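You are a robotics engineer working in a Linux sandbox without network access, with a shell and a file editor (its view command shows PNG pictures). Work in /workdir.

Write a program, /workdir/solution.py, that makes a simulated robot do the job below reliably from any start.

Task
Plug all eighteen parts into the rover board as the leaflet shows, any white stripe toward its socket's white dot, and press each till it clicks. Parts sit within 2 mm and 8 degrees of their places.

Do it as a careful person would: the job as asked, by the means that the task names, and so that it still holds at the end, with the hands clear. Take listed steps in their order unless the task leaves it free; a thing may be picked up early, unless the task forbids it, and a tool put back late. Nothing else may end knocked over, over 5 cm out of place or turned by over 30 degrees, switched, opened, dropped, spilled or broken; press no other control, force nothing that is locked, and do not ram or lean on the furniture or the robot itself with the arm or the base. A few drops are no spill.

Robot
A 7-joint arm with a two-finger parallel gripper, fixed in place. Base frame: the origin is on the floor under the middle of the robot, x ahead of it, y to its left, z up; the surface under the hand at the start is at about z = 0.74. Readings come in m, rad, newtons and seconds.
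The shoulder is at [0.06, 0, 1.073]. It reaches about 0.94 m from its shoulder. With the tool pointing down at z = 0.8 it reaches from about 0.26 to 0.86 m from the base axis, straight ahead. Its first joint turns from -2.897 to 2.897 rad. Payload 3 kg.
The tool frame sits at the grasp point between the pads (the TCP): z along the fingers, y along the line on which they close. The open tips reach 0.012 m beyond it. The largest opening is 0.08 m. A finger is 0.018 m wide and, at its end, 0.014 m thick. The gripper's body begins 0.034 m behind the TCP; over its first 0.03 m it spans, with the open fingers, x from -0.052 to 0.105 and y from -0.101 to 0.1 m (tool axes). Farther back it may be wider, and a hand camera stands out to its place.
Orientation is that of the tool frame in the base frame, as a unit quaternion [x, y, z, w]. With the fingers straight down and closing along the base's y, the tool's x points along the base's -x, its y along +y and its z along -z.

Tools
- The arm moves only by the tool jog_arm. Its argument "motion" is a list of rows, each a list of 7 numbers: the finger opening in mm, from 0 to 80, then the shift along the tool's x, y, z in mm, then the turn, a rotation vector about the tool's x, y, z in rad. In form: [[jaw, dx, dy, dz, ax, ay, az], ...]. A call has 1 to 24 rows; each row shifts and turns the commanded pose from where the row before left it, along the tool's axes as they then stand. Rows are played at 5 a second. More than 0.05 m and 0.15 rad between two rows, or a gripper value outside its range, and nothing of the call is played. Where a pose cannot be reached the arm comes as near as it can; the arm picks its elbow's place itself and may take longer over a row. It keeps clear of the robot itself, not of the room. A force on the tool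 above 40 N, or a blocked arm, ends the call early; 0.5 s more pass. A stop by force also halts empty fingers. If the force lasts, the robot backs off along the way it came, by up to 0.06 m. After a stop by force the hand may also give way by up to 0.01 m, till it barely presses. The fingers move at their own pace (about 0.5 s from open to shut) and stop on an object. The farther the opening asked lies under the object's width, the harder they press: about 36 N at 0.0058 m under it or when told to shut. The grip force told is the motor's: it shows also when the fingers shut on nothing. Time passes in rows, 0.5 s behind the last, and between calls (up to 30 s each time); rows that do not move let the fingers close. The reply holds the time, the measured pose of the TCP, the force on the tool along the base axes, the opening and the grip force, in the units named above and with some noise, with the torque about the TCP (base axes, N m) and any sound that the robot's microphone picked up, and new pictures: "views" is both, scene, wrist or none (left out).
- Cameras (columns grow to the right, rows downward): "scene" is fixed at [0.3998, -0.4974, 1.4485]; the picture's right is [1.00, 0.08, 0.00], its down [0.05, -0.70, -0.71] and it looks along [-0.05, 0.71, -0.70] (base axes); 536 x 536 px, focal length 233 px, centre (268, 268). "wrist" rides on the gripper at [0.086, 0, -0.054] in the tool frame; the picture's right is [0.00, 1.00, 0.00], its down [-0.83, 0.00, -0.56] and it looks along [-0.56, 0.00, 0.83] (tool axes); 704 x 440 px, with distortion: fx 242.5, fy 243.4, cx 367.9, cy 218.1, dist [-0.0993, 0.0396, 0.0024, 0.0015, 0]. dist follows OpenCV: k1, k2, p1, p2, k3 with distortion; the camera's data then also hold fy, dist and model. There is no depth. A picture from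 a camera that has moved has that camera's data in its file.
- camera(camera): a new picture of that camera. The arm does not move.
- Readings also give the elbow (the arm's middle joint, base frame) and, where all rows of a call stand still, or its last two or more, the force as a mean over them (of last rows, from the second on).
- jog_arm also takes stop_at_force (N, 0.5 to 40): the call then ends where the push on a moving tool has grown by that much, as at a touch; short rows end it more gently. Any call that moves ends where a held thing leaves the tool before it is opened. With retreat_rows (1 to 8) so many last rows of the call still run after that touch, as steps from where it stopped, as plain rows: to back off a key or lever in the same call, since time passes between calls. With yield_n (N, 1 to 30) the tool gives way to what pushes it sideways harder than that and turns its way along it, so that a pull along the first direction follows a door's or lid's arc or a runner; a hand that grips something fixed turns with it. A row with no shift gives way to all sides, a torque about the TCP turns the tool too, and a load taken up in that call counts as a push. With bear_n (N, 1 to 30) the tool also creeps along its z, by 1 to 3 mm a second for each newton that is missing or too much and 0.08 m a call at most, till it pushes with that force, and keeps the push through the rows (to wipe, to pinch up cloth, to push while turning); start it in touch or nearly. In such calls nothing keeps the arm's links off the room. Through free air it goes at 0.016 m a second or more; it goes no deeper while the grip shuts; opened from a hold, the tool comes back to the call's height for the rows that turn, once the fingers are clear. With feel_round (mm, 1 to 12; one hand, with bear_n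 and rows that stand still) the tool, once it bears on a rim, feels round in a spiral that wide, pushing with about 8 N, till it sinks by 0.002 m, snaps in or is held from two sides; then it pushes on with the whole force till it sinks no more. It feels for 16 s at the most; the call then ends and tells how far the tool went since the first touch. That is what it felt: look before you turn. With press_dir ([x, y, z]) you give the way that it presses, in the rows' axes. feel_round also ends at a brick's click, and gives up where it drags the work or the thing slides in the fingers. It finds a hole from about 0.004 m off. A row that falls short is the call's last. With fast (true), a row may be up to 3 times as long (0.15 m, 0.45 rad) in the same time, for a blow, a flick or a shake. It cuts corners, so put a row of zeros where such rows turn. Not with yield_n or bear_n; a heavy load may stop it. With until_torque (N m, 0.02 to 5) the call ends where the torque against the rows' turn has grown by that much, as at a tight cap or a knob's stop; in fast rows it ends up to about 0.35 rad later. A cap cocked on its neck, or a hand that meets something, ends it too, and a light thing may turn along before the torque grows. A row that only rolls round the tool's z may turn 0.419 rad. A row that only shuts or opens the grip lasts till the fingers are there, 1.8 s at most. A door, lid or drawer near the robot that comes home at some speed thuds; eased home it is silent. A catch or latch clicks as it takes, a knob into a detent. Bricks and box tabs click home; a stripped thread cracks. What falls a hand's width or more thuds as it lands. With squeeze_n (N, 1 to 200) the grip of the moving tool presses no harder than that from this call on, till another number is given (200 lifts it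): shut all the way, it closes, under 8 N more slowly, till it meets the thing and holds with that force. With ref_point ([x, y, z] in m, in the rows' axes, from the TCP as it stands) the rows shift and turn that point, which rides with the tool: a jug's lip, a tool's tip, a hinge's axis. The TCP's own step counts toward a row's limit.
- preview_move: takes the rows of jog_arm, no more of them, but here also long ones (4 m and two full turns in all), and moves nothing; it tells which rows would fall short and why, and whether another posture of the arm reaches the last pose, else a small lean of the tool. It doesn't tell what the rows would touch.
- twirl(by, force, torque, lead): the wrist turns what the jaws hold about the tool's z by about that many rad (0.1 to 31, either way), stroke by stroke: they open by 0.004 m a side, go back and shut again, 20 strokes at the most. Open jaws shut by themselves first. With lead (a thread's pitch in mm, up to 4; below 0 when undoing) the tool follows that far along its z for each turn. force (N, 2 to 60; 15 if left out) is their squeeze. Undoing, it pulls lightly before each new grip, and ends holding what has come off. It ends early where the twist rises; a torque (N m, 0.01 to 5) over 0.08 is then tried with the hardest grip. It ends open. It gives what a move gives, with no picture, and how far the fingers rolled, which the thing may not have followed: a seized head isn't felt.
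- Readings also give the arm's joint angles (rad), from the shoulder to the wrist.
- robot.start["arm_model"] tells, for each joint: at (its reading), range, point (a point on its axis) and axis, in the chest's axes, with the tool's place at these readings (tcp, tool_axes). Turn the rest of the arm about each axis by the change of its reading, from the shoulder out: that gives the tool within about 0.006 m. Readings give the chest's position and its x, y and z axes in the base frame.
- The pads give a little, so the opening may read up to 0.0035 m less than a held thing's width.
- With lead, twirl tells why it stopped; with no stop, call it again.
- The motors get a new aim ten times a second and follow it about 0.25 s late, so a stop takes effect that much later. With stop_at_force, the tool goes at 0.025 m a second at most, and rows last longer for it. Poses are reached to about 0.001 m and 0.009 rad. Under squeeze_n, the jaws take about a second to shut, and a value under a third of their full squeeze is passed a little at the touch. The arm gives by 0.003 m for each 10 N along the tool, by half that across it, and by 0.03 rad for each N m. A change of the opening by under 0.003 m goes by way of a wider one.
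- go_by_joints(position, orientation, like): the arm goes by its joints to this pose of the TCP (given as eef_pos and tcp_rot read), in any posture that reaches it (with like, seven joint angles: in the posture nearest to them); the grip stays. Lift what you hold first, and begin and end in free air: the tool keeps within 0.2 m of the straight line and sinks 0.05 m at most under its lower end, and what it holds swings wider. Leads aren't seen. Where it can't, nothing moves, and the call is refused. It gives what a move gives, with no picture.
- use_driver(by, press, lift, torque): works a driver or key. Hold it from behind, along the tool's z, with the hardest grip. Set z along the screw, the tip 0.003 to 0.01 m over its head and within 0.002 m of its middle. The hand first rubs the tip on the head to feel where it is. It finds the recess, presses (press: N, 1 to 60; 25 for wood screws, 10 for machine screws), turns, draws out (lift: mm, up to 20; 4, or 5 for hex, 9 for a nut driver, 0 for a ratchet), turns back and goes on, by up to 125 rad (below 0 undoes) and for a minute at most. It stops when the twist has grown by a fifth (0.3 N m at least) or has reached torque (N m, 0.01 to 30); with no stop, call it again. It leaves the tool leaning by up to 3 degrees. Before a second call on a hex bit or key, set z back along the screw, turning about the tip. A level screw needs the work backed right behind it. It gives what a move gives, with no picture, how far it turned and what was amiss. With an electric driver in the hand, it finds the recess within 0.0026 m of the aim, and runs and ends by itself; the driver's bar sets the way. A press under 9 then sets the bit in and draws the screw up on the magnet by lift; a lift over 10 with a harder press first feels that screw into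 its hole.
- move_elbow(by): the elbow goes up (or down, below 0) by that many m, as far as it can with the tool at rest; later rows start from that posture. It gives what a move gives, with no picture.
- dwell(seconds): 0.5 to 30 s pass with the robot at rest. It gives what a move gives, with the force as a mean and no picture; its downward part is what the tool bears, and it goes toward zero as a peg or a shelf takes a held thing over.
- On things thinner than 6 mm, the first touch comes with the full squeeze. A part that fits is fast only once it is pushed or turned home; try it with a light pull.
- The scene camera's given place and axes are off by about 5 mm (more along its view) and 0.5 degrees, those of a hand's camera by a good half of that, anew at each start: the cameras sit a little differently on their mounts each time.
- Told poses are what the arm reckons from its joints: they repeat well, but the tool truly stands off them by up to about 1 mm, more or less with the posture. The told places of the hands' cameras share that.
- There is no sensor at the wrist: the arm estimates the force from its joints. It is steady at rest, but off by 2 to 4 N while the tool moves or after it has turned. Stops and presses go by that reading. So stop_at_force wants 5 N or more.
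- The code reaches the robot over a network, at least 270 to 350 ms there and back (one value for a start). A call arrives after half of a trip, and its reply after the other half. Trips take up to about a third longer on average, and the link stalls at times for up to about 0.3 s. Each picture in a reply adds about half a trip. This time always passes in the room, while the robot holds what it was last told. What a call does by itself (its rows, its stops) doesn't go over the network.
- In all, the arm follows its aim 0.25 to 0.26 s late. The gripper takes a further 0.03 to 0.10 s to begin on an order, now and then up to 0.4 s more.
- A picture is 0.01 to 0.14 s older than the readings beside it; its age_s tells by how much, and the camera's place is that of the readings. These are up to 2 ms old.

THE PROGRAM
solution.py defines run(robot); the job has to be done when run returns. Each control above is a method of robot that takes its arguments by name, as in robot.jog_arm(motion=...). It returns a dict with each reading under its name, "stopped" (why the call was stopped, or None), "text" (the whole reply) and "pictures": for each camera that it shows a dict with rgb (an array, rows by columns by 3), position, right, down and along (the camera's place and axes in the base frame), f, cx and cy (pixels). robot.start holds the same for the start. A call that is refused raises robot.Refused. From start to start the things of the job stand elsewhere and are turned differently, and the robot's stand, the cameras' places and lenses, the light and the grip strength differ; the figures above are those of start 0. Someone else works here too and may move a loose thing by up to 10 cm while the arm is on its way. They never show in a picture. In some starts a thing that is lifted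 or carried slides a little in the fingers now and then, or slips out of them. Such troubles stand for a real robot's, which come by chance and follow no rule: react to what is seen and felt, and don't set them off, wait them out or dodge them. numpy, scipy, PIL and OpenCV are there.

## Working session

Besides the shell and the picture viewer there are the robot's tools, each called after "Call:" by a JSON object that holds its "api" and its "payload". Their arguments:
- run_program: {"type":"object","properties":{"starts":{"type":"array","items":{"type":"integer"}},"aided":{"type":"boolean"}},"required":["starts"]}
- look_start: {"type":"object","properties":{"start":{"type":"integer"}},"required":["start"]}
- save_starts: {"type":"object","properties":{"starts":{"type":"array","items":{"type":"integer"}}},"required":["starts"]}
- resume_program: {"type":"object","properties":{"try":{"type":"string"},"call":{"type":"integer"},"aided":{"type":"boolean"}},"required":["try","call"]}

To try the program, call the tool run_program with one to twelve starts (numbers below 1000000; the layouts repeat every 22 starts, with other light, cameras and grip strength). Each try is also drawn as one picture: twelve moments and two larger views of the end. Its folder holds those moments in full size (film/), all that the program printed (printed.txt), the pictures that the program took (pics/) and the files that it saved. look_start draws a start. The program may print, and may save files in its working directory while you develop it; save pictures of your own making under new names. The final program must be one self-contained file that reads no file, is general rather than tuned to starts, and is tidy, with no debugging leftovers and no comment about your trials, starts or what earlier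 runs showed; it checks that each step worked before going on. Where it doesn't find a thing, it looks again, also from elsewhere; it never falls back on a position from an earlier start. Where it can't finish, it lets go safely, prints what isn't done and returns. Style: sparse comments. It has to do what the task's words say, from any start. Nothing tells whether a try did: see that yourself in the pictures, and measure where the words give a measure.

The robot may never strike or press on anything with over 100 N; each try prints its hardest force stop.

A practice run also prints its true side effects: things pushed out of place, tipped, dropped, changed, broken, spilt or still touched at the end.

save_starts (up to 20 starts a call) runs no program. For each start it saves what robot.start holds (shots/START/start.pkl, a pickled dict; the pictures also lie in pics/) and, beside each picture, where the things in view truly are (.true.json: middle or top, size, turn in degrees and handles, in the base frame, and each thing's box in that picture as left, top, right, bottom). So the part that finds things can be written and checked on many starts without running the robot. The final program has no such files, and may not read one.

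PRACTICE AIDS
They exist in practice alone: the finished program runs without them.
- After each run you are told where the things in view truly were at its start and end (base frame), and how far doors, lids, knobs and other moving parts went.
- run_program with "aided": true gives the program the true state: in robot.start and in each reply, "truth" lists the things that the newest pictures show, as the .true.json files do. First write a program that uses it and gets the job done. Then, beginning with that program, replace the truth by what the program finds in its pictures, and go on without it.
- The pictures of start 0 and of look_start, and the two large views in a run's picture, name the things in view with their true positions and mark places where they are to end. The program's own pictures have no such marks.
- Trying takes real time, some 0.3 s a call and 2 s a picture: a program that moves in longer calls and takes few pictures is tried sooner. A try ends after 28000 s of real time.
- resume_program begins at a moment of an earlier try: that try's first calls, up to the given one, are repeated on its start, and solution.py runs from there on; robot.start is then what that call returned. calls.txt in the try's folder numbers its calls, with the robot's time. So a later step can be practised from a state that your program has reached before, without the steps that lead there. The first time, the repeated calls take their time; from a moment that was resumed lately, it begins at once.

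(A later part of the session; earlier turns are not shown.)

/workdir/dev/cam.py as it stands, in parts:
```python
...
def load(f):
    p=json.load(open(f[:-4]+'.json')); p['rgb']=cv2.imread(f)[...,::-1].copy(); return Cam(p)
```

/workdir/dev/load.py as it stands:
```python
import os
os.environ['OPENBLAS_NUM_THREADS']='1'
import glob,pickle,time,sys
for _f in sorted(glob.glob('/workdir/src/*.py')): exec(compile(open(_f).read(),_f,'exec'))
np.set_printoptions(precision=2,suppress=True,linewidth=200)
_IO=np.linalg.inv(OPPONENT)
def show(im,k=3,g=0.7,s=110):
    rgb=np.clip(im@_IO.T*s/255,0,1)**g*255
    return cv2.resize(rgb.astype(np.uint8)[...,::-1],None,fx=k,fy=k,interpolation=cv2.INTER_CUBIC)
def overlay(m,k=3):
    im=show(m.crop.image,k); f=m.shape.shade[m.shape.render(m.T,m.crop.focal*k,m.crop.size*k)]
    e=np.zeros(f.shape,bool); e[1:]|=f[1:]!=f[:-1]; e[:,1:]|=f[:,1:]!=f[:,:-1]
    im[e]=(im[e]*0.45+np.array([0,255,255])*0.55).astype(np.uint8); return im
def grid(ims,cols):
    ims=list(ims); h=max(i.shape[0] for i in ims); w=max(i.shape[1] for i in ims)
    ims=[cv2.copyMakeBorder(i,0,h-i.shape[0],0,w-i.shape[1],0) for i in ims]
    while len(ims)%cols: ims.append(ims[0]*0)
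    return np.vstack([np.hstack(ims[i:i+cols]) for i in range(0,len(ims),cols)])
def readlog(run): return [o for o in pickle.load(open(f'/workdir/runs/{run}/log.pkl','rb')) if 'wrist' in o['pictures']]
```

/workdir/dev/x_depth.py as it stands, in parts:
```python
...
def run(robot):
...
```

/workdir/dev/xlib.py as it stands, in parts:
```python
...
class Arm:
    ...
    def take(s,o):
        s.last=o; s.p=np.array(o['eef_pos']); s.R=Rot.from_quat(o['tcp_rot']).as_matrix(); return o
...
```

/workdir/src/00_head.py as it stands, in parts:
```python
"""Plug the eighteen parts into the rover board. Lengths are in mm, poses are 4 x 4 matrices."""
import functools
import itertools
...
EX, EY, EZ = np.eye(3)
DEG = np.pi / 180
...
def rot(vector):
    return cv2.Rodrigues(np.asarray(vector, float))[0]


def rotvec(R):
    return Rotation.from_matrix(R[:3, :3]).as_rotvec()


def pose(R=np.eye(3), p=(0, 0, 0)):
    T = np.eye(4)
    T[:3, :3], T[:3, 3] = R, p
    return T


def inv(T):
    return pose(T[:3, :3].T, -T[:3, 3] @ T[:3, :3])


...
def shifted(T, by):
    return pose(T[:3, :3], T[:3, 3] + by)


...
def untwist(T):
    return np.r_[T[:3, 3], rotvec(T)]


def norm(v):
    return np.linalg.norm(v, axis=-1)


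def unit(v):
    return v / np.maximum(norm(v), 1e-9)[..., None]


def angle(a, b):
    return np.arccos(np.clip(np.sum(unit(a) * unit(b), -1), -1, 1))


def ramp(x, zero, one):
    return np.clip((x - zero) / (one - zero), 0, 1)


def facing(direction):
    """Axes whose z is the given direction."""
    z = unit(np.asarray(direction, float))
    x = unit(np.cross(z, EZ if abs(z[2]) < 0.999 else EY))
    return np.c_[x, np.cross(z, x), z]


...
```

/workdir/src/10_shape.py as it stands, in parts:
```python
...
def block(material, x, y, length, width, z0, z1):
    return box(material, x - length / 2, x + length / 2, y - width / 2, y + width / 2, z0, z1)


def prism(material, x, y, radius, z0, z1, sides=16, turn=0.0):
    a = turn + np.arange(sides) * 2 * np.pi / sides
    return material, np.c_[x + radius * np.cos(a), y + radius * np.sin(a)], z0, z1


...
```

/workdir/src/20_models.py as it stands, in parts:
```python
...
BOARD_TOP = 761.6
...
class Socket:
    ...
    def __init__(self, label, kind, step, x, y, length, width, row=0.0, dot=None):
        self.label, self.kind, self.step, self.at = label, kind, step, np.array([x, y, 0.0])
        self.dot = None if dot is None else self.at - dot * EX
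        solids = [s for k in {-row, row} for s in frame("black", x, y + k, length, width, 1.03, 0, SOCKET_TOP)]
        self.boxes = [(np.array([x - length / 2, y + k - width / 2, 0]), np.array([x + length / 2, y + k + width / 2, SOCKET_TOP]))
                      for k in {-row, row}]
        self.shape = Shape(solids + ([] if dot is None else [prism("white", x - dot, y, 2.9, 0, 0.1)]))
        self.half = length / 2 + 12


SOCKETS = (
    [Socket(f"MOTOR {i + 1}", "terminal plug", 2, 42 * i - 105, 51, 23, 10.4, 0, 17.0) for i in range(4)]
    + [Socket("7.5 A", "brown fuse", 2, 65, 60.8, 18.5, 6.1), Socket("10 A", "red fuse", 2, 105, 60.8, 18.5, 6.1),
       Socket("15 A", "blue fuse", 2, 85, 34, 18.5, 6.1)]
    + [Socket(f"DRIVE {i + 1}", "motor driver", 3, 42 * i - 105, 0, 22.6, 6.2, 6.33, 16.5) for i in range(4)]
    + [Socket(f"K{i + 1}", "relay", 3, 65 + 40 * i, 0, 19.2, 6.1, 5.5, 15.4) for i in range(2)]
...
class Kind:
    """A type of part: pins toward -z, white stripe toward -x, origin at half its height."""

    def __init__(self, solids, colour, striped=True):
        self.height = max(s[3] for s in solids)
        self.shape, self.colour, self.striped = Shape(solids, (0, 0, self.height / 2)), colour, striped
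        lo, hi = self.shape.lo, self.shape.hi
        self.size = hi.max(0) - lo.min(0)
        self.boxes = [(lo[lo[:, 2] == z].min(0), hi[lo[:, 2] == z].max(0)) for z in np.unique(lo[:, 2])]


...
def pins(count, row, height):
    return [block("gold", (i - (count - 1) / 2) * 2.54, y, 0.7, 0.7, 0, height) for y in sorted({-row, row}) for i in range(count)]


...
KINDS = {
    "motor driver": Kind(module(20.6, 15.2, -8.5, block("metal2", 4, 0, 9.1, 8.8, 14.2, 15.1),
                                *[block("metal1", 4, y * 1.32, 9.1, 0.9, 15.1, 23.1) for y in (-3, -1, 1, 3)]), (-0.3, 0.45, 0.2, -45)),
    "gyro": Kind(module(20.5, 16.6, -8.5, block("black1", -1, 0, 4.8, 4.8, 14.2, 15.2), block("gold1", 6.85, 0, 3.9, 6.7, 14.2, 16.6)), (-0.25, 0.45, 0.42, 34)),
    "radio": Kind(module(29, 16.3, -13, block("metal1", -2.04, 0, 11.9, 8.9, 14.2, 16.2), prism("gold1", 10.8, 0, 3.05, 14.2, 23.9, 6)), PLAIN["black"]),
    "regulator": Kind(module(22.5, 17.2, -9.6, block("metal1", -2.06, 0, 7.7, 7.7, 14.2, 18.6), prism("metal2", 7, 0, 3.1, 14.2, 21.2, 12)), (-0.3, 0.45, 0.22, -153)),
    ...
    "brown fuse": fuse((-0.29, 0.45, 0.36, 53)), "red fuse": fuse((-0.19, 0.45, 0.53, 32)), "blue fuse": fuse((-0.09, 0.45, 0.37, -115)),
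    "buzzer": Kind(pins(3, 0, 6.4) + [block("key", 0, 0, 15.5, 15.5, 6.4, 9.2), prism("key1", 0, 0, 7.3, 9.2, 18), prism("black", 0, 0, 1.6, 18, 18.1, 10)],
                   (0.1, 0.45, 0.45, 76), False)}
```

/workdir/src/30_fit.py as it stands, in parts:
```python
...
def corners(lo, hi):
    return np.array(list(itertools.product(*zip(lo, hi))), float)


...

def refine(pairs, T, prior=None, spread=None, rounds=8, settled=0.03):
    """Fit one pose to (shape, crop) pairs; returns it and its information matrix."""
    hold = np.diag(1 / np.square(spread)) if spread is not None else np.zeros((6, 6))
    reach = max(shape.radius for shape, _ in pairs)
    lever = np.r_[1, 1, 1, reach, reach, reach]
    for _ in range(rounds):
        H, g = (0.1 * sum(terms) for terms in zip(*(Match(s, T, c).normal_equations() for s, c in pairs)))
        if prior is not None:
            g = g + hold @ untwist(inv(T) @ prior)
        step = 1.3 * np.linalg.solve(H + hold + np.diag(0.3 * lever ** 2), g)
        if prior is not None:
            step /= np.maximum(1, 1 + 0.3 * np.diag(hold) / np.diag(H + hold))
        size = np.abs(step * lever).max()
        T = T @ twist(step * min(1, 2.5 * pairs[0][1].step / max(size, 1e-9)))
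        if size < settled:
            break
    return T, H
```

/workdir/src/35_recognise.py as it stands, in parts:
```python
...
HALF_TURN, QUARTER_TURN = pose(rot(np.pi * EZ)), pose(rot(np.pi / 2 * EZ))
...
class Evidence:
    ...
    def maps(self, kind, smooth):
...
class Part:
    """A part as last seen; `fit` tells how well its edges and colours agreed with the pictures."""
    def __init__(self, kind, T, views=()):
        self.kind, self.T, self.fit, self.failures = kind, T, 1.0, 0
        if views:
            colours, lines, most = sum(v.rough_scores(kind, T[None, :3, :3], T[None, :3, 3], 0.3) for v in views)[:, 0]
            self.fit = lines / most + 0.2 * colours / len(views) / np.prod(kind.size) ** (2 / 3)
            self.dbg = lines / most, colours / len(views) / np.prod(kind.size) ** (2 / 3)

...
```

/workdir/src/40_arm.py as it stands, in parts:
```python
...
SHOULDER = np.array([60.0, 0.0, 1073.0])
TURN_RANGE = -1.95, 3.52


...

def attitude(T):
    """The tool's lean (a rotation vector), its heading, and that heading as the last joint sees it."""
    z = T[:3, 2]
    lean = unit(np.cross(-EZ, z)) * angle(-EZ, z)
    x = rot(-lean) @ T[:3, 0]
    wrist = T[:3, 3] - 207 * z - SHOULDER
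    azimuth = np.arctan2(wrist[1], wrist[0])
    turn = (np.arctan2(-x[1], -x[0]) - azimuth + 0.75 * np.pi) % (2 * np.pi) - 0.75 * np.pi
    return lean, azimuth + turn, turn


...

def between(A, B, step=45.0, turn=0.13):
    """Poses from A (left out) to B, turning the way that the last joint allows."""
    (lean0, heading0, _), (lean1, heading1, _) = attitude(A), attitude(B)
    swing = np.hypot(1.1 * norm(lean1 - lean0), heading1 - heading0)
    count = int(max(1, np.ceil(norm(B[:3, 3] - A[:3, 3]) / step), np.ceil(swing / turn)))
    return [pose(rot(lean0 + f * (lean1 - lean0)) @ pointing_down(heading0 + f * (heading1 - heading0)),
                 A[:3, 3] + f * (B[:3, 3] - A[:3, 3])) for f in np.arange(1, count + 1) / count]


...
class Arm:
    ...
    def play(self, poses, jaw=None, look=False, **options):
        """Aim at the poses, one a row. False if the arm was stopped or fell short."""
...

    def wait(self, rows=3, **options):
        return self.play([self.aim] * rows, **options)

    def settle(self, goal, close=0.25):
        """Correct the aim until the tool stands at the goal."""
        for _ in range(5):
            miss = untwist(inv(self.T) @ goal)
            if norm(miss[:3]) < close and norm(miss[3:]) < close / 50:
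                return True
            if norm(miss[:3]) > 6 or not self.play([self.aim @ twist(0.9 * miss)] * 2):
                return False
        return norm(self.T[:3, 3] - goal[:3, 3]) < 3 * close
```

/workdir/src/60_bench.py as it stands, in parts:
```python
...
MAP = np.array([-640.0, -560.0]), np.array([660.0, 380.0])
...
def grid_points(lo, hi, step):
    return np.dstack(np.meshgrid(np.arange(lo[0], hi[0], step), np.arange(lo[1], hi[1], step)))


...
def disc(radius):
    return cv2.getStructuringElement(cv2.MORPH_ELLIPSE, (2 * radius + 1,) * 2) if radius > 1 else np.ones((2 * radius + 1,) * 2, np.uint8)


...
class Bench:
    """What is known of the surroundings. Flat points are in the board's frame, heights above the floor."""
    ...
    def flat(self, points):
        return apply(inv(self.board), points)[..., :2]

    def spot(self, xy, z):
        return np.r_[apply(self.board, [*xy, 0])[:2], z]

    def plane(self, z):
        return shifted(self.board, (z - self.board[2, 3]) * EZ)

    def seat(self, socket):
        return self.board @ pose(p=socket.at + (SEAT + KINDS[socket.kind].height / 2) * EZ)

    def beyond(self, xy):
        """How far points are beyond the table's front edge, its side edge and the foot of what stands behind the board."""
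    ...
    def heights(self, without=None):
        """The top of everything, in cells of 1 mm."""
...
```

```bash
cd /workdir
python3 - <<'E'
s=open('src/40_arm.py').read()
a=s.index('def attitude'); b=s.index('def between')
s=s[:a]+'''def wrist_turn(T):
    """The bearing of the wrist, and the tool's heading from it as the last joint sees it."""
    x, z = T[..., :3, 0], T[..., :3, 2]
    level = x + x[..., 2:] / (1 - z[..., 2:]) * (z - EZ)
    wrist = T[..., :3, 3] - 207 * z - SHOULDER
    bearing = np.arctan2(wrist[..., 1], wrist[..., 0])
    return bearing, (np.arctan2(-level[..., 1], -level[..., 0]) - bearing + 0.75 * np.pi) % (2 * np.pi) - 0.75 * np.pi


def attitude(T):
    """The tool's lean, as a rotation vector, and its heading."""
    return unit(np.cross(-EZ, T[:3, 2])) * angle(-EZ, T[:3, 2]), sum(wrist_turn(T))


def strain(T):
    """0 for tool poses that the arm takes with ease, 1 and more for those that it can't."""
    z = T[..., :3, 2]
    d = T[..., :3, 3] - 207 * z - SHOULDER
    along = np.sum(d * z, -1)
    d = d - 88 * unit(d - along[..., None] * z)
    stretch, (bearing, turn) = np.clip(norm(d), 100, 900), wrist_turn(T)
    forearm = np.arcsin(d[..., 2] / stretch) - np.arccos(np.minimum((47600 + stretch ** 2) / (785.6 * stretch), 1)) - 0.21
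    outward = z[..., 0] * np.cos(bearing) + z[..., 1] * np.sin(bearing)
    bend = forearm - np.arctan2(z[..., 2], outward)
    return np.max([(stretch - 690) / 22, (300 - stretch) / 50, (abs(turn - 0.785) - 2.35) / 0.38, -bend / 0.7, 0 * turn], 0)


'''+s[b:]
s=s.replace("(lean0, heading0, _), (lean1, heading1, _)","(lean0, heading0), (lean1, heading1)").replace("TURN_RANGE = -1.95, 3.52\n","")
a=s.index('    def wait(')
s=s[:a]+'''    def wait(self, rows=3, **options):
        return self.play([self.aim] * rows, **options)

    def creep(self, goal, rows=2, **options):
        """Shift the aim by what the tool lacks to the goal, since it sticks a little."""
        lack = goal[:3, 3] - self.T[:3, 3]
        return self.play([pose(goal[:3, :3], self.aim[:3, 3] + lack * (0.7, 0.7, 0.9))] * rows, **options)

    def can_follow(self, stops):
        poses = [self.aim]
        for stop in stops:
            poses += between(poses[-1], stop, 400, 1.0)
        for count in (len(poses), len(poses) // 2):
            try:
                rows = [[self.jaw, *map(float, untwist(inv(a) @ b))] for a, b in zip(poses, poses[1:count])]
                return "every row is in reach" in self.robot.preview_move(motion=rows[:24])["text"]
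            except self.robot.Refused:
                continue
        return True
'''
open('src/40_arm.py','w').write(s)

s=open('src/20_models.py').read()
s=s.replace('''    def __init__(self, solids, colour, striped=True):''','''    def __init__(self, solids, colour, striped=True):''')
s=s.replace("""        self.boxes = [""","""        held = self.shape.tags.index("key")
        self.body = lo[held], hi[held]
        self.boxes = [""")
s=s.replace('''block("key", 0, 0, 15.5, 15.5, 6.4, 9.2), prism("key1", 0, 0, 7.3, 9.2, 18)''','''block("key1", 0, 0, 15.5, 15.5, 6.4, 9.2), prism("key", 0, 0, 7.3, 9.2, 18)''')
s=s.replace('''origin at half its height."""''','''origin at half its height.

    The solid tagged "key" is the one to grip. The parts without a stripe also don't stand on their pins.
    """''')
open('src/20_models.py','w').write(s)

s=open('src/35_recognise.py').read()
s=s.replace("lines / most + 0.2 * colours","lines / most + 0.1 * colours")
open('src/35_recognise.py','w').write(s)

s=open('src/30_fit.py').read()
s=s.replace('''def refine(pairs, T, prior=None, spread=None, rounds=8, settled=0.03):
    """Fit one pose to (shape, crop) pairs; returns it and its information matrix."""
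    hold = np.diag(1 / np.square(spread)) if spread is not None else np.zeros((6, 6))
''','''def refine(pairs, T, prior, spread, rounds=8, settled=0.03, axes=np.eye(3)):
    """Fit one pose to (shape, crop) pairs; returns it and its information matrix. The prior's spread is along `axes`."""
    hold = np.kron(np.eye(2), axes) / spread
    hold = hold @ hold.T
''').replace('''        if prior is not None:
            g = g + hold''','''        g = g + hold''').replace('''        if prior is not None:
            step /=''','''        step /=''')
open('src/30_fit.py','w').write(s)
E
cat > src/70_plan.py <<'E'
# ---------------------------------------------------------------- planning grips and moves

TIP = 12.2


def skin(section, half_width, spacing):
    """Points on a solid with that outline in the tool's x-z plane."""
    section = np.array(section, float)
    rim = np.concatenate([np.linspace(a, b, int(norm(b - a) / spacing) + 1, endpoint=False) for a, b in zip(section, np.roll(section, -1, 0))])
    inside = [p for p in grid_points(section.min(0), section.max(0), 1.5 * spacing).reshape(-1, 2)
              if cv2.pointPolygonTest(section.astype(np.float32), tuple(p), False) > 0]
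    ys = np.linspace(-half_width, half_width, int(2 * half_width / spacing) + 2)
    return np.array([(x, y, z) for y in ys for x, z in rim] + [(x, y, z) for y in ys[[0, -1]] for x, z in inside])


BODY = np.concatenate([skin([(-22, -34), (22, -34), (32, -45), (32, -110), (-32, -110), (-32, -45)], 101, 11),
                       skin([(-32, -34), (-45, -34), (-52, -45.7), (-52, -110), (-32, -110)], 45, 11),
                       skin([(32, -55), (70, -55), (97, -49.5), (105, -61), (105, -85), (32, -115)], 28, 11),
                       [(r * np.cos(a), r * np.sin(a), z) for z, r in ((-120, 48), (-140, 55), (-165, 62), (-200, 70), (-260, 70))
                        for a in np.arange(24) * np.pi / 12]])
# a finger: x, z, the share of its thickness, and that thickness
FINGER = np.array([(x * (1 + (TIP - z) / 280), z, share, 14 + max(4 - z, 0) * 0.34) for z in (TIP, 8, 4, -1, -7, -14, -22, -32)
                   for x in np.linspace(-9, 9, 5) for share in np.linspace(0, 1, 5) if z == TIP or abs(x) == 9 or share == 1])


class Space:
    """The room for the hand above the bench's height map."""

    def __init__(self, bench, without=None):
        self.bench, self.top = bench, bench.heights(without)
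        self.frame = shifted(inv(bench.plane(0)), (*(0.5 - MAP[0]), 0))
        self.maps = np.array([cv2.dilate(self.top, disc(margin)) for margin in (1, 3, 5)])

    def over(self, P, level):
        """Heights of points (poses, xyz, points) in the map's frame over the map widened by 1, 3 or 5 mm."""
        rows, columns = self.top.shape
        cells = np.clip(P[:, 1], 0, rows - 1).astype(np.int32) * columns + np.clip(P[:, 0], 0, columns - 1).astype(np.int32)
        return P[:, 2] - self.maps.take(cells + np.reshape(level, (-1, 1)) * self.top.size)

    def placed(self, T, points):
        T = (self.frame @ T).astype(np.float32)
        return T[:, :3, :3] @ points.T.astype(np.float32) + T[:, :3, 3:]

    def finger_room(self, T, width, gap=0.0, level=0):
        """How far the fingers, from that width out to a gap on each side, could sink."""
        across = np.reshape(width, (-1, 1)) / 2 + FINGER[:, 2] * (FINGER[:, 3] + np.reshape(gap, (-1, 1)))
        middle = self.placed(T, np.c_[FINGER[:, 0], 0 * FINGER[:, 0], FINGER[:, 1]])
        out = ((self.frame @ T)[:, :3, 1:2] * across[:, None]).astype(np.float32)
        return np.minimum(self.over(middle + out, level), self.over(middle - out, level)).min(1) - 0.7

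    def body_room(self, T):
        return self.over(self.placed(T, BODY), 2).min(1) - 2.0

    def room(self, T, width, load=None):
        room = np.minimum(self.finger_room(T, width, 0, 2), self.body_room(T))
        return room if load is None else np.minimum(room, self.over(self.placed(T, load), 2).min(1))


class Grips:
    """Tool poses G in a part's frame, each with the width held, the gap at each finger and the margin kept."""

    def __init__(self, kind, G, width, level, cost):
        self.kind, self.G, self.width, self.level, self.cost = kind, G, width, level, cost

    def __getitem__(self, chosen):
        return Grips(self.kind, self.G[chosen], self.width[chosen], self.level[chosen], self.cost[chosen])

    @property
    def gap(self):
        return 2.6 + 2.4 * self.level

    @property
    def slant(self):
        return np.arccos(np.clip(-self.G[..., 2, 2], -1, 1))

    def hold(self):
        """The share of the gripped faces that the pads cover, and how far off the part's axis they do."""
        lo, hi = self.kind.body
        a, z = (v.ravel() for v in np.meshgrid(np.linspace(-0.47, 0.47, 15), np.linspace(lo[2] + 0.3, hi[2] - 0.3, 9)))
        side = abs(np.cross(self.G[:, :3, 1], EZ))
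        a = a * (side @ (hi - lo))[:, None]
        P = (a[..., None] * side[:, None] + z[:, None] * EZ - self.G[:, None, :3, 3]) @ self.G[:, :3, :3]
        inside = ramp(abs(P[..., 0]), 9.3, 8.3) * ramp(P[..., 2], TIP + 0.3, TIP - 0.7) * (P[..., 2] > -8)
        return inside.mean(1), abs(np.sum(a * inside, 1)) / (inside.sum(1) + 1e-6)

    def fitted(self, space, P, weight=1.0, opened=True):
        """The grips that work with the part at P, each raised as far as it must be."""
        T = P @ self.G
        grips = self[(T[:, 2, 2] < -0.27) & (abs(T[:, 2, 1]) < 0.6) & (strain(T) < 1)]
        up = P[2, :3] - (grips.G[:, :3, 1] @ P[2, :3])[:, None] * grips.G[:, :3, 1]
        lift = -space.finger_room(P @ grips.G, grips.width, grips.gap if opened else 2.6, grips.level)
        grips, lift, up = grips[lift < 11], lift[lift < 11], up[lift < 11]
        lift = np.maximum(np.maximum(lift, 0), -space.body_room(P @ grips.G))
        grips.G[:, :3, 3] += lift[:, None] * up / (up @ P[2, :3])[:, None]
        T = P @ grips.G
        grips.cost += weight * (angle(T[:, :3, 2], -EZ) / (45 * DEG)) ** 2 + 3 * T[:, 2, 1] ** 2 + 1.5 * strain(T) ** 2 + 0.06 * lift
        grips = grips[lift < 11]
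        return grips[grips.hold()[0] > 0.1]

    def ranked(self, space, P):
        """With the quality of the hold counted in, the best first; they must still be free at P."""
        grips = self[space.finger_room(P @ self.G, self.width, self.gap, self.level) > -0.3]
        share, off_axis = grips.hold()
        grips.cost += 4 * ramp(share, 0.55, 0.05) ** 2 + 0.15 * off_axis
        return grips[np.argsort(grips.cost)]


@functools.cache
def all_grips(kind):
    rows, anchor = [], (13.2 - kind.height / 2) * EZ
    for closing, slant, side, level in itertools.product((EY, -EY, EX, -EX), np.arange(-180, 180, 5), (0, -4.5, 4.5), (0, 1)):
        R = rot(closing * slant * DEG) @ np.c_[np.cross(closing, -EZ), closing, -EZ]
        rows.append((pose(R, anchor - R @ (side, 0, 9.3)), abs(closing) @ kind.size, level,
                     0.4 * abs(closing[0]) + 0.06 * abs(side) + 0.7 * (1 - level)))
    return Grips(kind, *map(np.array, zip(*rows)))


Move = collections.namedtuple("Move", "cost grip goal final")


def resting_places(space, part, rng):
    """Poses in which to set a part down, drawn at random without end: (cost, pose)."""
    bench, kind = space.bench, part.kind
    uneven = cv2.dilate(space.top, disc(6)) - cv2.erode(space.top, disc(6))
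    xy = grid_points(*MAP, 1.0)[::3, ::3]
    level = space.top[::3, ::3]
    usable = (uneven[::3, ::3] < 0.3) & (np.max(bench.beyond(xy), 0) < -24) & (level < BOARD_TOP + 1) & (abs(xy[..., 0]) < 330)
    near_drop = (space.top - cv2.erode(space.top, np.ones((41, 41))))[::3, ::3] > 5
    weight = usable * np.where(near_drop, np.where(level > BOARD_TOP - 1, 12, 3), level < BOARD_TOP - 1)
    cells = rng.choice(weight.size, 6000, p=weight.ravel() / weight.sum())
    level_part = rot(unit(np.cross(EX if abs(part.T[2, 0]) < 0.9 else EY, EZ)) * 0) @ facing(part.T[2, :3]).T
    lying = [(0.0, rot(EX * s * np.pi / 2)) for s in (-1, 1)] + [(0.5, rot(-EZ * bearing_of(level_part)) @ level_part)]
    upright = [(0.0, np.eye(3))] * 3 + [(0.6, rot(axis * s * 5 * DEG)) for axis in (EX, EY) for s in (-1, 1)]
    outline = corners(kind.shape.lo.min(0), kind.shape.hi.max(0))
    for n, cell in enumerate(cells):
        options = upright if kind.striped and (part.tilt < 40 * DEG or part.tilt < 135 * DEG and n % 3) else lying
        cost, R = options[rng.integers(len(options))]
        R = bench.board[:3, :3] @ rot(EZ * np.pi / 2 * (rng.integers(4) + (rng.random() < 0.5) * rng.random())) @ R
        z = level.flat[cell]
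        T = pose(R, bench.spot(xy.reshape(-1, 2)[cell], z - (kind.shape.points @ R[2]).min()))
        ground = space.placed(T[None], np.r_[outline, 0.5 * outline, (outline + np.roll(outline, 1, 0)) / 2])
        ground[:, 2] = z
        if space.over(ground, 1).min() > -0.3 and space.over(ground * 1, 0).max() < 0.3:
            yield cost + 0.001 * norm(T[:3, 3] - part.at) + 0.6 * (z > BOARD_TOP - 1), T


def bearing_of(R):
    """The heading of a part's x axis, or of its y axis where it stands on end."""
    k = int(abs(R[2, 0]) > 0.9)
    return np.arctan2(R[1, k], R[0, k])


def plan_moves(space, part, socket, rng):
    """Ways to take a part to its socket or, failing that, to a better place, the best first."""
    kind, grips = part.kind, all_grips(part.kind)
    grips = grips[np.arange(len(grips.G))]
    grips.cost += np.repeat(rng.random(len(grips.G) // 24), 24) * min(part.failures, 3)
    seats = [space.bench.seat(socket) @ turn for turn in (np.eye(4), HALF_TURN)[:2 - kind.striped]]
    plugging = grips.slant < (27 if kind.striped else 62) * DEG
    here = grips.fitted(space, part.T, 0.6)

    def distinct(moves, count):
        kept = []
        for move in sorted(moves, key=lambda m: m.cost):
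            if len(kept) < count and not any(m.goal is move.goal and norm(rotvec(inv(m.grip.G) @ move.grip.G)) < 0.15 for m in kept):
                kept.append(move)
        return kept

    direct = here[here.slant < (27 if kind.striped else 62) * DEG]
    ways = [(direct.fitted(space, seat, 1.5, False).ranked(space, part.T), seat) for seat in seats]
    yield from distinct([Move(g.cost[i], g[i], seat, True) for g, seat in ways for i in range(len(g.G))], 8)

    at_seats = [(grips[plugging].fitted(space, seat, 1.5, False), seat) for seat in seats]
    probes = grips[::6]

    def prospect(T):
        costs = np.concatenate([g.fitted(space, T, 0.6).ranked(space, T).cost for g, _ in at_seats])
        return costs.min() if len(costs) else 12 + probes.fitted(space, T).slant.min(initial=np.pi) / (6 * DEG)

    moves = []
    for n, (cost, T) in enumerate(resting_places(space, part, rng)):
        ways = here.fitted(space, T, 0.6).ranked(space, part.T)
        if len(ways.G):
            moves.append(Move(cost + ways.cost[0] + prospect(T), ways[0], T, False))
        if n > 900 or n > 200 and sum(m.cost < 12 for m in moves) > 12 or sum(m.cost < 12 for m in moves) > 60:
            break
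    yield from distinct(moves, 25)
E
sed -i 's/^import functools/import collections\nimport functools/' src/00_head.py
cd dev; cat > t_plan.py <<'E'
from t_bench import *
R=pickle.load(open('ref.pkl','rb'))
def desc(b,m,P):
    Tp,Tg=P@m.grip.G,m.goal@m.grip.G; d=np.degrees
    return '%s c%.1f ax%s slant %.0f pick %.0f%s goal %.0f%s lv%d hold %.2f -> %s z%.0f tilt %.0f'%('PLUG' if m.final else 'move',m.cost,'xy'[int(abs(m.grip.G[1,1])>.5)],d(m.grip.slant),d(angle(Tp[:3,2],-EZ)),'c' if Tp[2,0]<-.05 else '',d(angle(Tg[:3,2],-EZ)),'c' if Tg[2,0]<-.05 else '',m.grip.level,Grips(m.grip.kind,m.grip.G[None],0,0,0).hold()[0][0],b.flat(m.goal[:3,3]).round(),m.goal[2,3],d(angle(m.goal[:3,2],EZ)))
def work(run):
    f=f'/tmp/bench_{run}.pkl'
    if not os.path.exists(f):
        b=bench(run)[0]; pickle.dump({k:getattr(b,k) for k in ('board','holder','front','side','leaflet','clutter')},open(f,'wb'))
    b=Bench(None); b.__dict__.update(pickle.load(open(f,'rb'))); out=[]
    b.loose=[Part(KINDS[r['kind']],r['T']) for r in R if r['run']==run]; rng=np.random.default_rng(0)
    for s in sorted(SOCKETS,key=lambda s:(s.step,KINDS[s.kind].striped)):
        ps=[p for p in b.loose if p.kind is KINDS[s.kind]]
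        if not ps: continue
        p=ps[0]; txt=f'{run[4:]} {s.label} {b.flat(p.at).round()} tilt {np.degrees(p.tilt):.0f}: '; n=0
        for n in range(5):
            t=time.time(); m=next(plan_moves(Space(b,p),p,s,rng),None)
            if m is None: txt+=' NOPLAN'; n=9; break
            txt+=('\n      ' if n else '')+desc(b,m,p.T)+' %.1fs'%(time.time()-t); p.T=m.goal
            if m.final: break
        if n or m.cost>2.5: print(txt,flush=True)
        b.loose.remove(p); p.T=b.seat(s); b.seated[s]=p
if __name__=='__main__':
    import multiprocessing as mp
    mp.Pool(2).map(work,sys.argv[1:] or list(C)[1:],1)
E
time python3 t_plan.py 006_start3 006_start5 | grep -v front
```

```text
Traceback (most recent call last):
  File "/workdir/dev/t_plan.py", line 1, in <module>
    from t_bench import *
  File "/workdir/dev/t_bench.py", line 1, in <module>
    from load import *
  File "/workdir/dev/load.py", line 4, in <module>
    for _f in sorted(glob.glob('/workdir/src/*.py')): exec(compile(open(_f).read(),_f,'exec'))
                                                      ~~~~^^^^^^^^^^^^^^^^^^^^^^^^^^^^^^^^^^^^
  File "/workdir/src/20_models.py", line 23, in <module>
    [Socket(f"MOTOR {i + 1}", "terminal plug", 2, 42 * i - 105, 51, 23, 10.4, 0, 17.0) for i in range(4)]
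     ~~~~~~^^^^^^^^^^^^^^^^^^^^^^^^^^^^^^^^^^^^^^^^^^^^^^^^^^^^^^^^^^^^^^^^^^^^^^^^^^^
  File "/workdir/src/20_models.py", line 14, in __init__
    held = self.shape.tags.index("key")
           ^^^^^^^^^^
AttributeError: 'Socket' object has no attribute 'shape'

real	0m0.852s
user	0m0.585s
sys	0m0.137s
```

```bash
cd /workdir; python3 - <<'E'
s=open('src/20_models.py').read()
s=s.replace("""        held = self.shape.tags.index("key")
        self.body = lo[held], hi[held]
""","",1)
open('src/20_models.py','w').write(s)
E
cd dev; time python3 t_plan.py 006_start3 006_start5 2>&1| grep -v front
```

```text
start5 MOTOR 1 [-320. -102.] tilt 0: move c1.6 axy slant 15 pick 15c goal 15c lv1 hold 0.55 -> [  47. -188.] z757 tilt 0 1.1s
      PLUG c0.7 axx slant 15 pick 15 goal 15 lv1 hold 0.69 -> [-105.   51.] z774 tilt 0 0.1s
start3 7.5 A [ 226. -278.] tilt 89: PLUG c4.0 axx slant 25 pick 64c goal 25 lv1 hold 0.33 -> [65. 61.] z773 tilt 0 2.9s
start3 MOTOR 1 [ -51. -103.] tilt 51:  NOPLAN
start5 MOTOR 2 [-260. -228.] tilt 101: move c19.2 axx slant 90 pick 11 goal 0 lv1 hold 0.58 -> [ 194. -134.] z753 tilt 90 5.0s
      move c4.0 axx slant 40 pick 50 goal 35c lv1 hold 0.51 -> [248. -77.] z750 tilt 5 1.9s
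      PLUG c1.2 axy slant 20 pick 21c goal 20c lv1 hold 0.56 -> [-63.  51.] z774 tilt 0 0.1s
start3 DRIVE 2 [-213.  -81.] tilt 90: move c3.3 axx slant 60 pick 30c goal 60 lv1 hold 0.42 -> [ 188. -149.] z759 tilt 0 1.8s
      PLUG c0.0 axy slant 0 pick 0 goal 0 lv1 hold 0.87 -> [-63.   0.] z775 tilt 0 0.1s
start5 MOTOR 3 [-173.  -72.] tilt 89: move c4.3 axx slant 75 pick 14 goal 70c lv1 hold 0.72 -> [-256. -263.] z750 tilt 5 5.0s
      PLUG c1.0 axy slant 5 pick 7 goal 5 lv1 hold 0.53 -> [-21.  51.] z774 tilt 0 0.1s
start5 DRIVE 3 [  44. -112.] tilt 84: move c2.6 axy slant 55 pick 29c goal 55 lv1 hold 0.56 -> [ 230. -191.] z759 tilt 0 1.6s
      PLUG c0.0 axy slant 0 pick 0 goal 0 lv1 hold 0.87 -> [-21.   0.] z775 tilt 0 0.1s
start3 DRIVE 3 [  72. -102.] tilt 91: move c4.0 axx slant 70 pick 21 goal 65c lv1 hold 0.68 -> [-268. -269.] z752 tilt 5 7.5s
      PLUG c0.4 axx slant 0 pick 5 goal 0 lv1 hold 1.00 -> [-21.   0.] z775 tilt 0 0.1s
start5 RADIO [-149. -105.] tilt 63: move c1.8 axy slant 45 pick 18c goal 45 lv1 hold 0.51 -> [221.  -8.] z752 tilt 0 1.8s
      PLUG c0.0 axy slant 0 pick 0 goal 0 lv1 hold 0.60 -> [ 17. -50.] z775 tilt 0 0.0s
start3 K1 [-204. -259.] tilt 90: move c2.7 axx slant 55 pick 35c goal 55 lv1 hold 0.68 -> [ 233. -155.] z758 tilt 0 2.7s
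      PLUG c0.0 axy slant 0 pick 0 goal 0 lv1 hold 0.63 -> [65.  0.] z775 tilt 0 0.1s
start3 K2 [ -67. -253.] tilt 90: move c2.1 axx slant 45 pick 45c goal 45 lv1 hold 0.62 -> [ -73. -263.] z751 tilt 0 1.7s
      PLUG c0.0 axy slant 0 pick 0 goal 0 lv1 hold 0.63 -> [105.  -0.] z775 tilt 0 0.1s
start3 GYRO [157. -84.] tilt 169: move c31.7 axy slant 170 pick 1 goal 1 lv0 hold 0.60 -> [-202. -269.] z748 tilt 169 5.5s
      move c30.1 axy slant 170 pick 1 goal 1 lv1 hold 0.84 -> [-190. -257.] z748 tilt 169 6.3s
      move c28.5 axy slant 170 pick 1 goal 1 lv1 hold 0.84 -> [-268. -251.] z748 tilt 169 6.4s
      move c29.3 axy slant 170 pick 1 goal 1 lv1 hold 0.84 -> [-238. -263.] z748 tilt 169 6.5s
      move c30.1 axy slant 170 pick 1 goal 1 lv1 hold 0.84 -> [-190. -260.] z748 tilt 169 5.9s
real	1m22.606s
user	1m40.304s
sys	0m28.693s
```

```bash
cd /workdir/dev; cat > /tmp/t.py <<'E'
import sys; sys.path.insert(0,'/workdir/dev')
from t_plan import *
run='006_start3'
b=Bench(None); b.__dict__.update(pickle.load(open(f'/tmp/bench_{run}.pkl','rb'))); b.loose=[Part(KINDS[r['kind']],r['T']) for r in R if r['run']==run]
for p in b.loose:
    if 45*DEG<p.tilt<55*DEG or p.tilt>160*DEG:
        print((inv(b.plane(740))@p.T)[:3]); sp=Space(b,p); g=all_grips(p.kind); T=p.T@g.G; ok=(T[:,2,2]<-.8)&(g.level==0); g=g[ok]; T=T[ok]
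        for ax in (0,1):
            k=abs(g.G[:,ax,1])>.5
            if k.any(): print(ax,'roll',abs(T[k,2,1]).max(),'finger',sp.finger_room(T[k],g.width[k],2.6).max(),'body',sp.body_room(T[k]).max())
E
python3 /tmp/t.py
```

```text
[[  -0.52   -0.83    0.18  -50.6 ]
 [   0.61   -0.22    0.76 -103.04]
 [  -0.59    0.51    0.62   13.85]]
0 roll 0.5945136459255355 finger -15.7081175 body -40.86029
1 roll 0.5081398363359413 finger 0.1256836 body -22.143372
[[ -0.85  -0.49  -0.17 156.6 ]
 [ -0.49   0.87  -0.09 -84.16]
 [  0.19   0.    -0.98   7.77]]
0 roll 0.1887937483173468 finger -5.6686277 body 24.37207
1 roll 0.0022539856525232685 finger -0.9052002 body 14.767151
```

```bash
cd /workdir; python3 - <<'E'
s=open('src/70_plan.py').read()
s=s.replace('''    def __init__(self, kind, G, width, level, cost):
        self.kind, self.G, self.width, self.level, self.cost = kind, G, width, level, cost

    def __getitem__(self, chosen):
        return Grips(self.kind, self.G[chosen], self.width[chosen], self.level[chosen], self.cost[chosen])

    @property
    def gap(self):
        return 2.6 + 2.4 * self.level
''','''    def __init__(self, kind, G, width, gap, level, cost):
        self.kind, self.G, self.width, self.gap, self.level, self.cost = kind, G, width, gap, level, cost

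    def __getitem__(self, chosen):
        return Grips(self.kind, *(column[chosen] for column in (self.G, self.width, self.gap, self.level, self.cost)))
''')
s=s.replace('''        a, z = (v.ravel() for v in np.meshgrid(np.linspace(-0.47, 0.47, 15), np.linspace(lo[2] + 0.3, hi[2] - 0.3, 9)))
        side = abs(np.cross(self.G[:, :3, 1], EZ))
        a = a * (side @ (hi - lo))[:, None]
        P = (a[..., None] * side[:, None] + z[:, None] * EZ - self.G[:, None, :3, 3]) @ self.G[:, :3, :3]
        inside = ramp(abs(P[..., 0]), 9.3, 8.3) * ramp(P[..., 2], TIP + 0.3, TIP - 0.7) * (P[..., 2] > -8)
        return inside.mean(1), abs(np.sum(a * inside, 1)) / (inside.sum(1) + 1e-6)
''','''        a, f = (v.ravel() for v in np.meshgrid(np.linspace(-0.47, 0.47, 15), np.linspace(0.06, 0.94, 8)))
        side = abs(np.cross(self.G[:, :3, 1], EZ))
        length, bottom = side @ (hi - lo), abs(self.G[:, :2, 1]) @ self.kind.faces_from
        a, z = a * length[:, None], hi[2] + f * (bottom - hi[2])[:, None]
        P = (a[..., None] * side[:, None] + z[..., None] * EZ - self.G[:, None, :3, 3]) @ self.G[:, :3, :3]
        inside = ramp(abs(P[..., 0]), 9.3, 8.3) * ramp(P[..., 2], TIP + 0.3, TIP - 0.7) * (P[..., 2] > -8)
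        return inside.mean(1) * np.maximum(length / 18, 1), abs(np.sum(a * inside, 1)) / (inside.sum(1) + 1e-6)
''')
s=s.replace("abs(closing) @ kind.size, level,\n","abs(closing) @ kind.size, 2.6 + 2.4 * level, level,\n")
s=s.replace("ramp(share, 0.55, 0.05)","ramp(share, 0.5, 0.05)")
a=s.index('Move = collections')
s=s[:a]+'''Move = collections.namedtuple("Move", "cost grip start goal final")


def resting_places(space, part, rng):
    """Poses in which to set a part down, drawn at random, each with a cost."""
    bench, kind = space.bench, part.kind
    xy, level = grid_points(*MAP, 1.0)[::3, ::3], space.top[::3, ::3]
    uneven = (cv2.dilate(space.top, disc(6)) - cv2.erode(space.top, disc(6)))[::3, ::3]
    inside = -np.max(bench.beyond(xy), 0)
    near_drop = (space.top - cv2.erode(space.top, np.ones((41, 41))))[::3, ::3] > 5
    on_board = level > BOARD_TOP - 1
    weight = np.where(near_drop, 3 + 9 * on_board, ~on_board) * ((uneven < 0.3) & (inside > 26) & (level < BOARD_TOP + 1) & (abs(xy[..., 0]) < 330))
    turned = [(0.0, EX, 90)] + [(0.0, EY, 90)] * (kind.size[0] < 35 and kind.size[1] > 10)
    upright = [(0.0, EX, 0), (0.0, EX, 0), (0.6, EX, 5), (0.6, EY, 5)]
    lo, hi = kind.shape.lo.min(0), kind.shape.hi.max(0)
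    outline = np.array(list(itertools.product(*np.linspace(lo, hi, 3).T)))
    for n, cell in enumerate(rng.choice(weight.size, 5000, p=weight.ravel() / weight.sum())):
        options = upright if kind.striped and (part.tilt < 40 * DEG or part.tilt < 135 * DEG and n % 3) else turned
        cost, axis, degrees = options[rng.integers(len(options))]
        R = rot(axis * degrees * DEG * rng.choice((-1, 1)))
        if n % 10 == 0 and part.tilt > 20 * DEG:
            cost, R = 1.0, part.T[:3, :3]
        R = bench.board[:3, :3] @ rot(EZ * np.pi / 2 * (rng.integers(4) + rng.integers(2) * rng.random())) @ R
        z = level.flat[cell]
        T = pose(R, bench.spot(xy.reshape(-1, 2)[cell], z - (kind.shape.points @ R[2]).min()))
        ground = space.placed(T[None], outline)
        ground[:, 2] = z
        if space.over(ground, 1).min() > -0.3 and space.over(ground, 0).max() < 0.3:
            yield cost + 0.001 * norm(T[:3, 3] - part.at) + 0.6 * on_board.flat[cell] + 2 * ramp(inside.flat[cell], 55, 26), T


def pick_ups(space, part, rng):
    """(pose, grips) for the part as it lies, and as jaws that close level will turn it."""
    grips = all_grips(part.kind)
    grips = grips[np.arange(len(grips.G))]
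    grips.cost += np.repeat(rng.random(len(grips.G) // 24), 24) * min(part.failures, 3)
    ways = [(part.T, grips.fitted(space, part.T, 0.6))]
    for k in (0, 1):
        axis = part.T[:3, k]
        if 0.1 < abs(axis[2]) < 0.75:
            level = unit(axis * (1, 1, 0))
            start = pose(rot(unit(np.cross(axis, level)) * angle(axis, level)) @ part.T[:3, :3], part.at)
            some = grips[abs(grips.G[:, k, 1]) > 0.5]
            some.gap += np.maximum(abs(part.kind.shape.points @ (level @ part.T[:3, :3])).max() - some.width / 2, 0)
            some.cost += 0.5 + 6 * abs(axis[2])
            ways.append((start, some.fitted(space, start, 0.6)))
    return [(start, grips) for start, grips in ways if len(grips.G)]


def distinct(moves, count):
    kept = []
    for move in sorted(moves, key=lambda m: m.cost):
        if len(kept) < count and not any(m.goal is move.goal and norm(rotvec(inv(m.grip.G) @ move.grip.G)) < 0.15 for m in kept):
            kept.append(move)
    return kept


def plan_moves(space, part, socket, rng):
    """Ways to take a part to its socket or, failing that, to a better place, the best first."""
    kind, sources = part.kind, pick_ups(space, part, rng)
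    seats = [space.bench.seat(socket) @ turn for turn in (np.eye(4), HALF_TURN)[:2 - kind.striped]]

    def plugging(grips, seat):
        return grips[grips.slant < (27 if kind.striped else 62) * DEG].fitted(space, seat, 1.5, False)

    ways = [(plugging(grips, seat).ranked(space, start), start, seat) for start, grips in sources for seat in seats
            if not kind.striped or norm(rotvec(inv(start) @ part.T)) < 20 * DEG]
    yield from distinct([Move(g.cost[i], g[i], start, seat, True) for g, start, seat in ways for i in range(len(g.G))], 8)

    at_seats = [plugging(all_grips(kind), seat) for seat in seats]

    def prospect(T):
        costs = np.concatenate([grips.fitted(space, T, 0.6).ranked(space, T).cost for grips in at_seats])
        return costs.min() if len(costs) else 12 + all_grips(kind)[::6].fitted(space, T).slant.min(initial=np.pi) / (6 * DEG)

    moves = []
    for n, (cost, T) in enumerate(resting_places(space, part, rng) if sources else ()):
        ways = [(grips.fitted(space, T, 0.6).ranked(space, start), start) for start, grips in sources]
        ways = [(g.cost[0], g[0], start) for g, start in ways if len(g.G)]
        if ways:
            effort, grip, start = min(ways, key=lambda w: w[0])
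            moves.append(Move(cost + effort + prospect(T), grip, start, T, False))
        if n > 700 or sum(m.cost < 12 for m in moves) > (10 if n > 200 else 50):
            break
    yield from distinct(moves, 25)
'''
open('src/70_plan.py','w').write(s)
s=open('src/20_models.py').read()
s=s.replace("""        self.body = lo[held], hi[held]
""","""        self.body = lo[held], hi[held]
        self.faces_from = [max(lo[(hi[:, k] > hi[held, k] - 1) & (lo[:, 2] <= lo[held, 2]), 2].min(), 8 - self.height / 2) for k in (0, 1)]
""")
open('src/20_models.py','w').write(s)
s=open('dev/t_plan.py').read()
s=s.replace("m.grip.G[None],0,0,0)","m.grip.G[None],0,0,0,0)").replace("P@m.grip.G,m.goal","m.start@m.grip.G,m.goal")
open('dev/t_plan.py','w').write(s)
E
cd dev; python3 -c "
from load import *
for k,v in KINDS.items(): print(k,np.array(v.faces_from)+v.height/2,v.size)"; time python3 t_plan.py 006_start3 006_start17 006_start13 006_start16 2>&1| grep -v "front\|c0\.[0-9] ax"
```

```text
motor driver [8. 8.] [20.6 16.  23.1]
gyro [8. 8.] [20.5 16.6 16.6]
radio [12.2  8. ] [29.1 16.3 23.9]
regulator [12.2  8. ] [22.5 17.2 21.2]
controller [12.2  8. ] [45.2 18.6 17.7]
relay [8. 8.] [19.4 15.5 22.1]
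terminal plug [8. 8.] [22.5 12.5 20.2]
brown fuse [8. 8.] [18.4  5.  19. ]
red fuse [8. 8.] [18.4  5.  19. ]
blue fuse [8. 8.] [18.4  5.  19. ]
buzzer [8. 8.] [15.5 15.5 18.1]
start3 7.5 A [ 226. -278.] tilt 89: PLUG c3.5 axx slant 25 pick 64c goal 25 lv1 hold 0.39 -> [65. 61.] z773 tilt 0 1.1s
start13 7.5 A [-139. -106.] tilt 88:  NOPLAN
start17 MOTOR 1 [-147. -289.] tilt 90: PLUG c2.7 axx slant 25 pick 65c goal 25 lv1 hold 0.56 -> [-105.   51.] z774 tilt 0 0.3s
multiprocessing.pool.RemoteTraceback: 
"""
Traceback (most recent call last):
  File "/workdir/dev/t_plan.py", line 17, in work
    t=time.time(); m=next(plan_moves(Space(b,p),p,s,rng),None)
                     ~~~~^^^^^^^^^^^^^^^^^^^^^^^^^^^^^^^^^^^^^
  File "/workdir/src/70_plan.py", line 191, in plan_moves
    for n, (cost, T) in enumerate(resting_places(space, part, rng) if sources else ()):
                        ~~~~~~~~~^^^^^^^^^^^^^^^^^^^^^^^^^^^^^^^^^^^^^^^^^^^^^^^^^^^^^
  File "/workdir/src/70_plan.py", line 127, in resting_places
    turned = [(0.0, EX, 90)] + [(0.0, EY, 90)] * (kind.size[0] < 35 and kind.size[1] > 10)
                               ~~~~~~~~~~~~~~~~^~~~~~~~~~~~~~~~~~~~~~~~~~~~~~~~~~~~~~~~~~~
TypeError: can't multiply sequence by non-int of type 'numpy.bool'
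"""

The above exception was the direct cause of the following exception:

Traceback (most recent call last):
  File "/workdir/dev/t_plan.py", line 25, in <module>
    mp.Pool(2).map(work,sys.argv[1:] or list(C)[1:],1)
    ~~~~~~~~~~~~~~^^^^^^^^^^^^^^^^^^^^^^^^^^^^^^^^^^^^
TypeError: can't multiply sequence by non-int of type 'numpy.bool'
real	0m35.761s
user	0m50.787s
sys	0m3.626s
```

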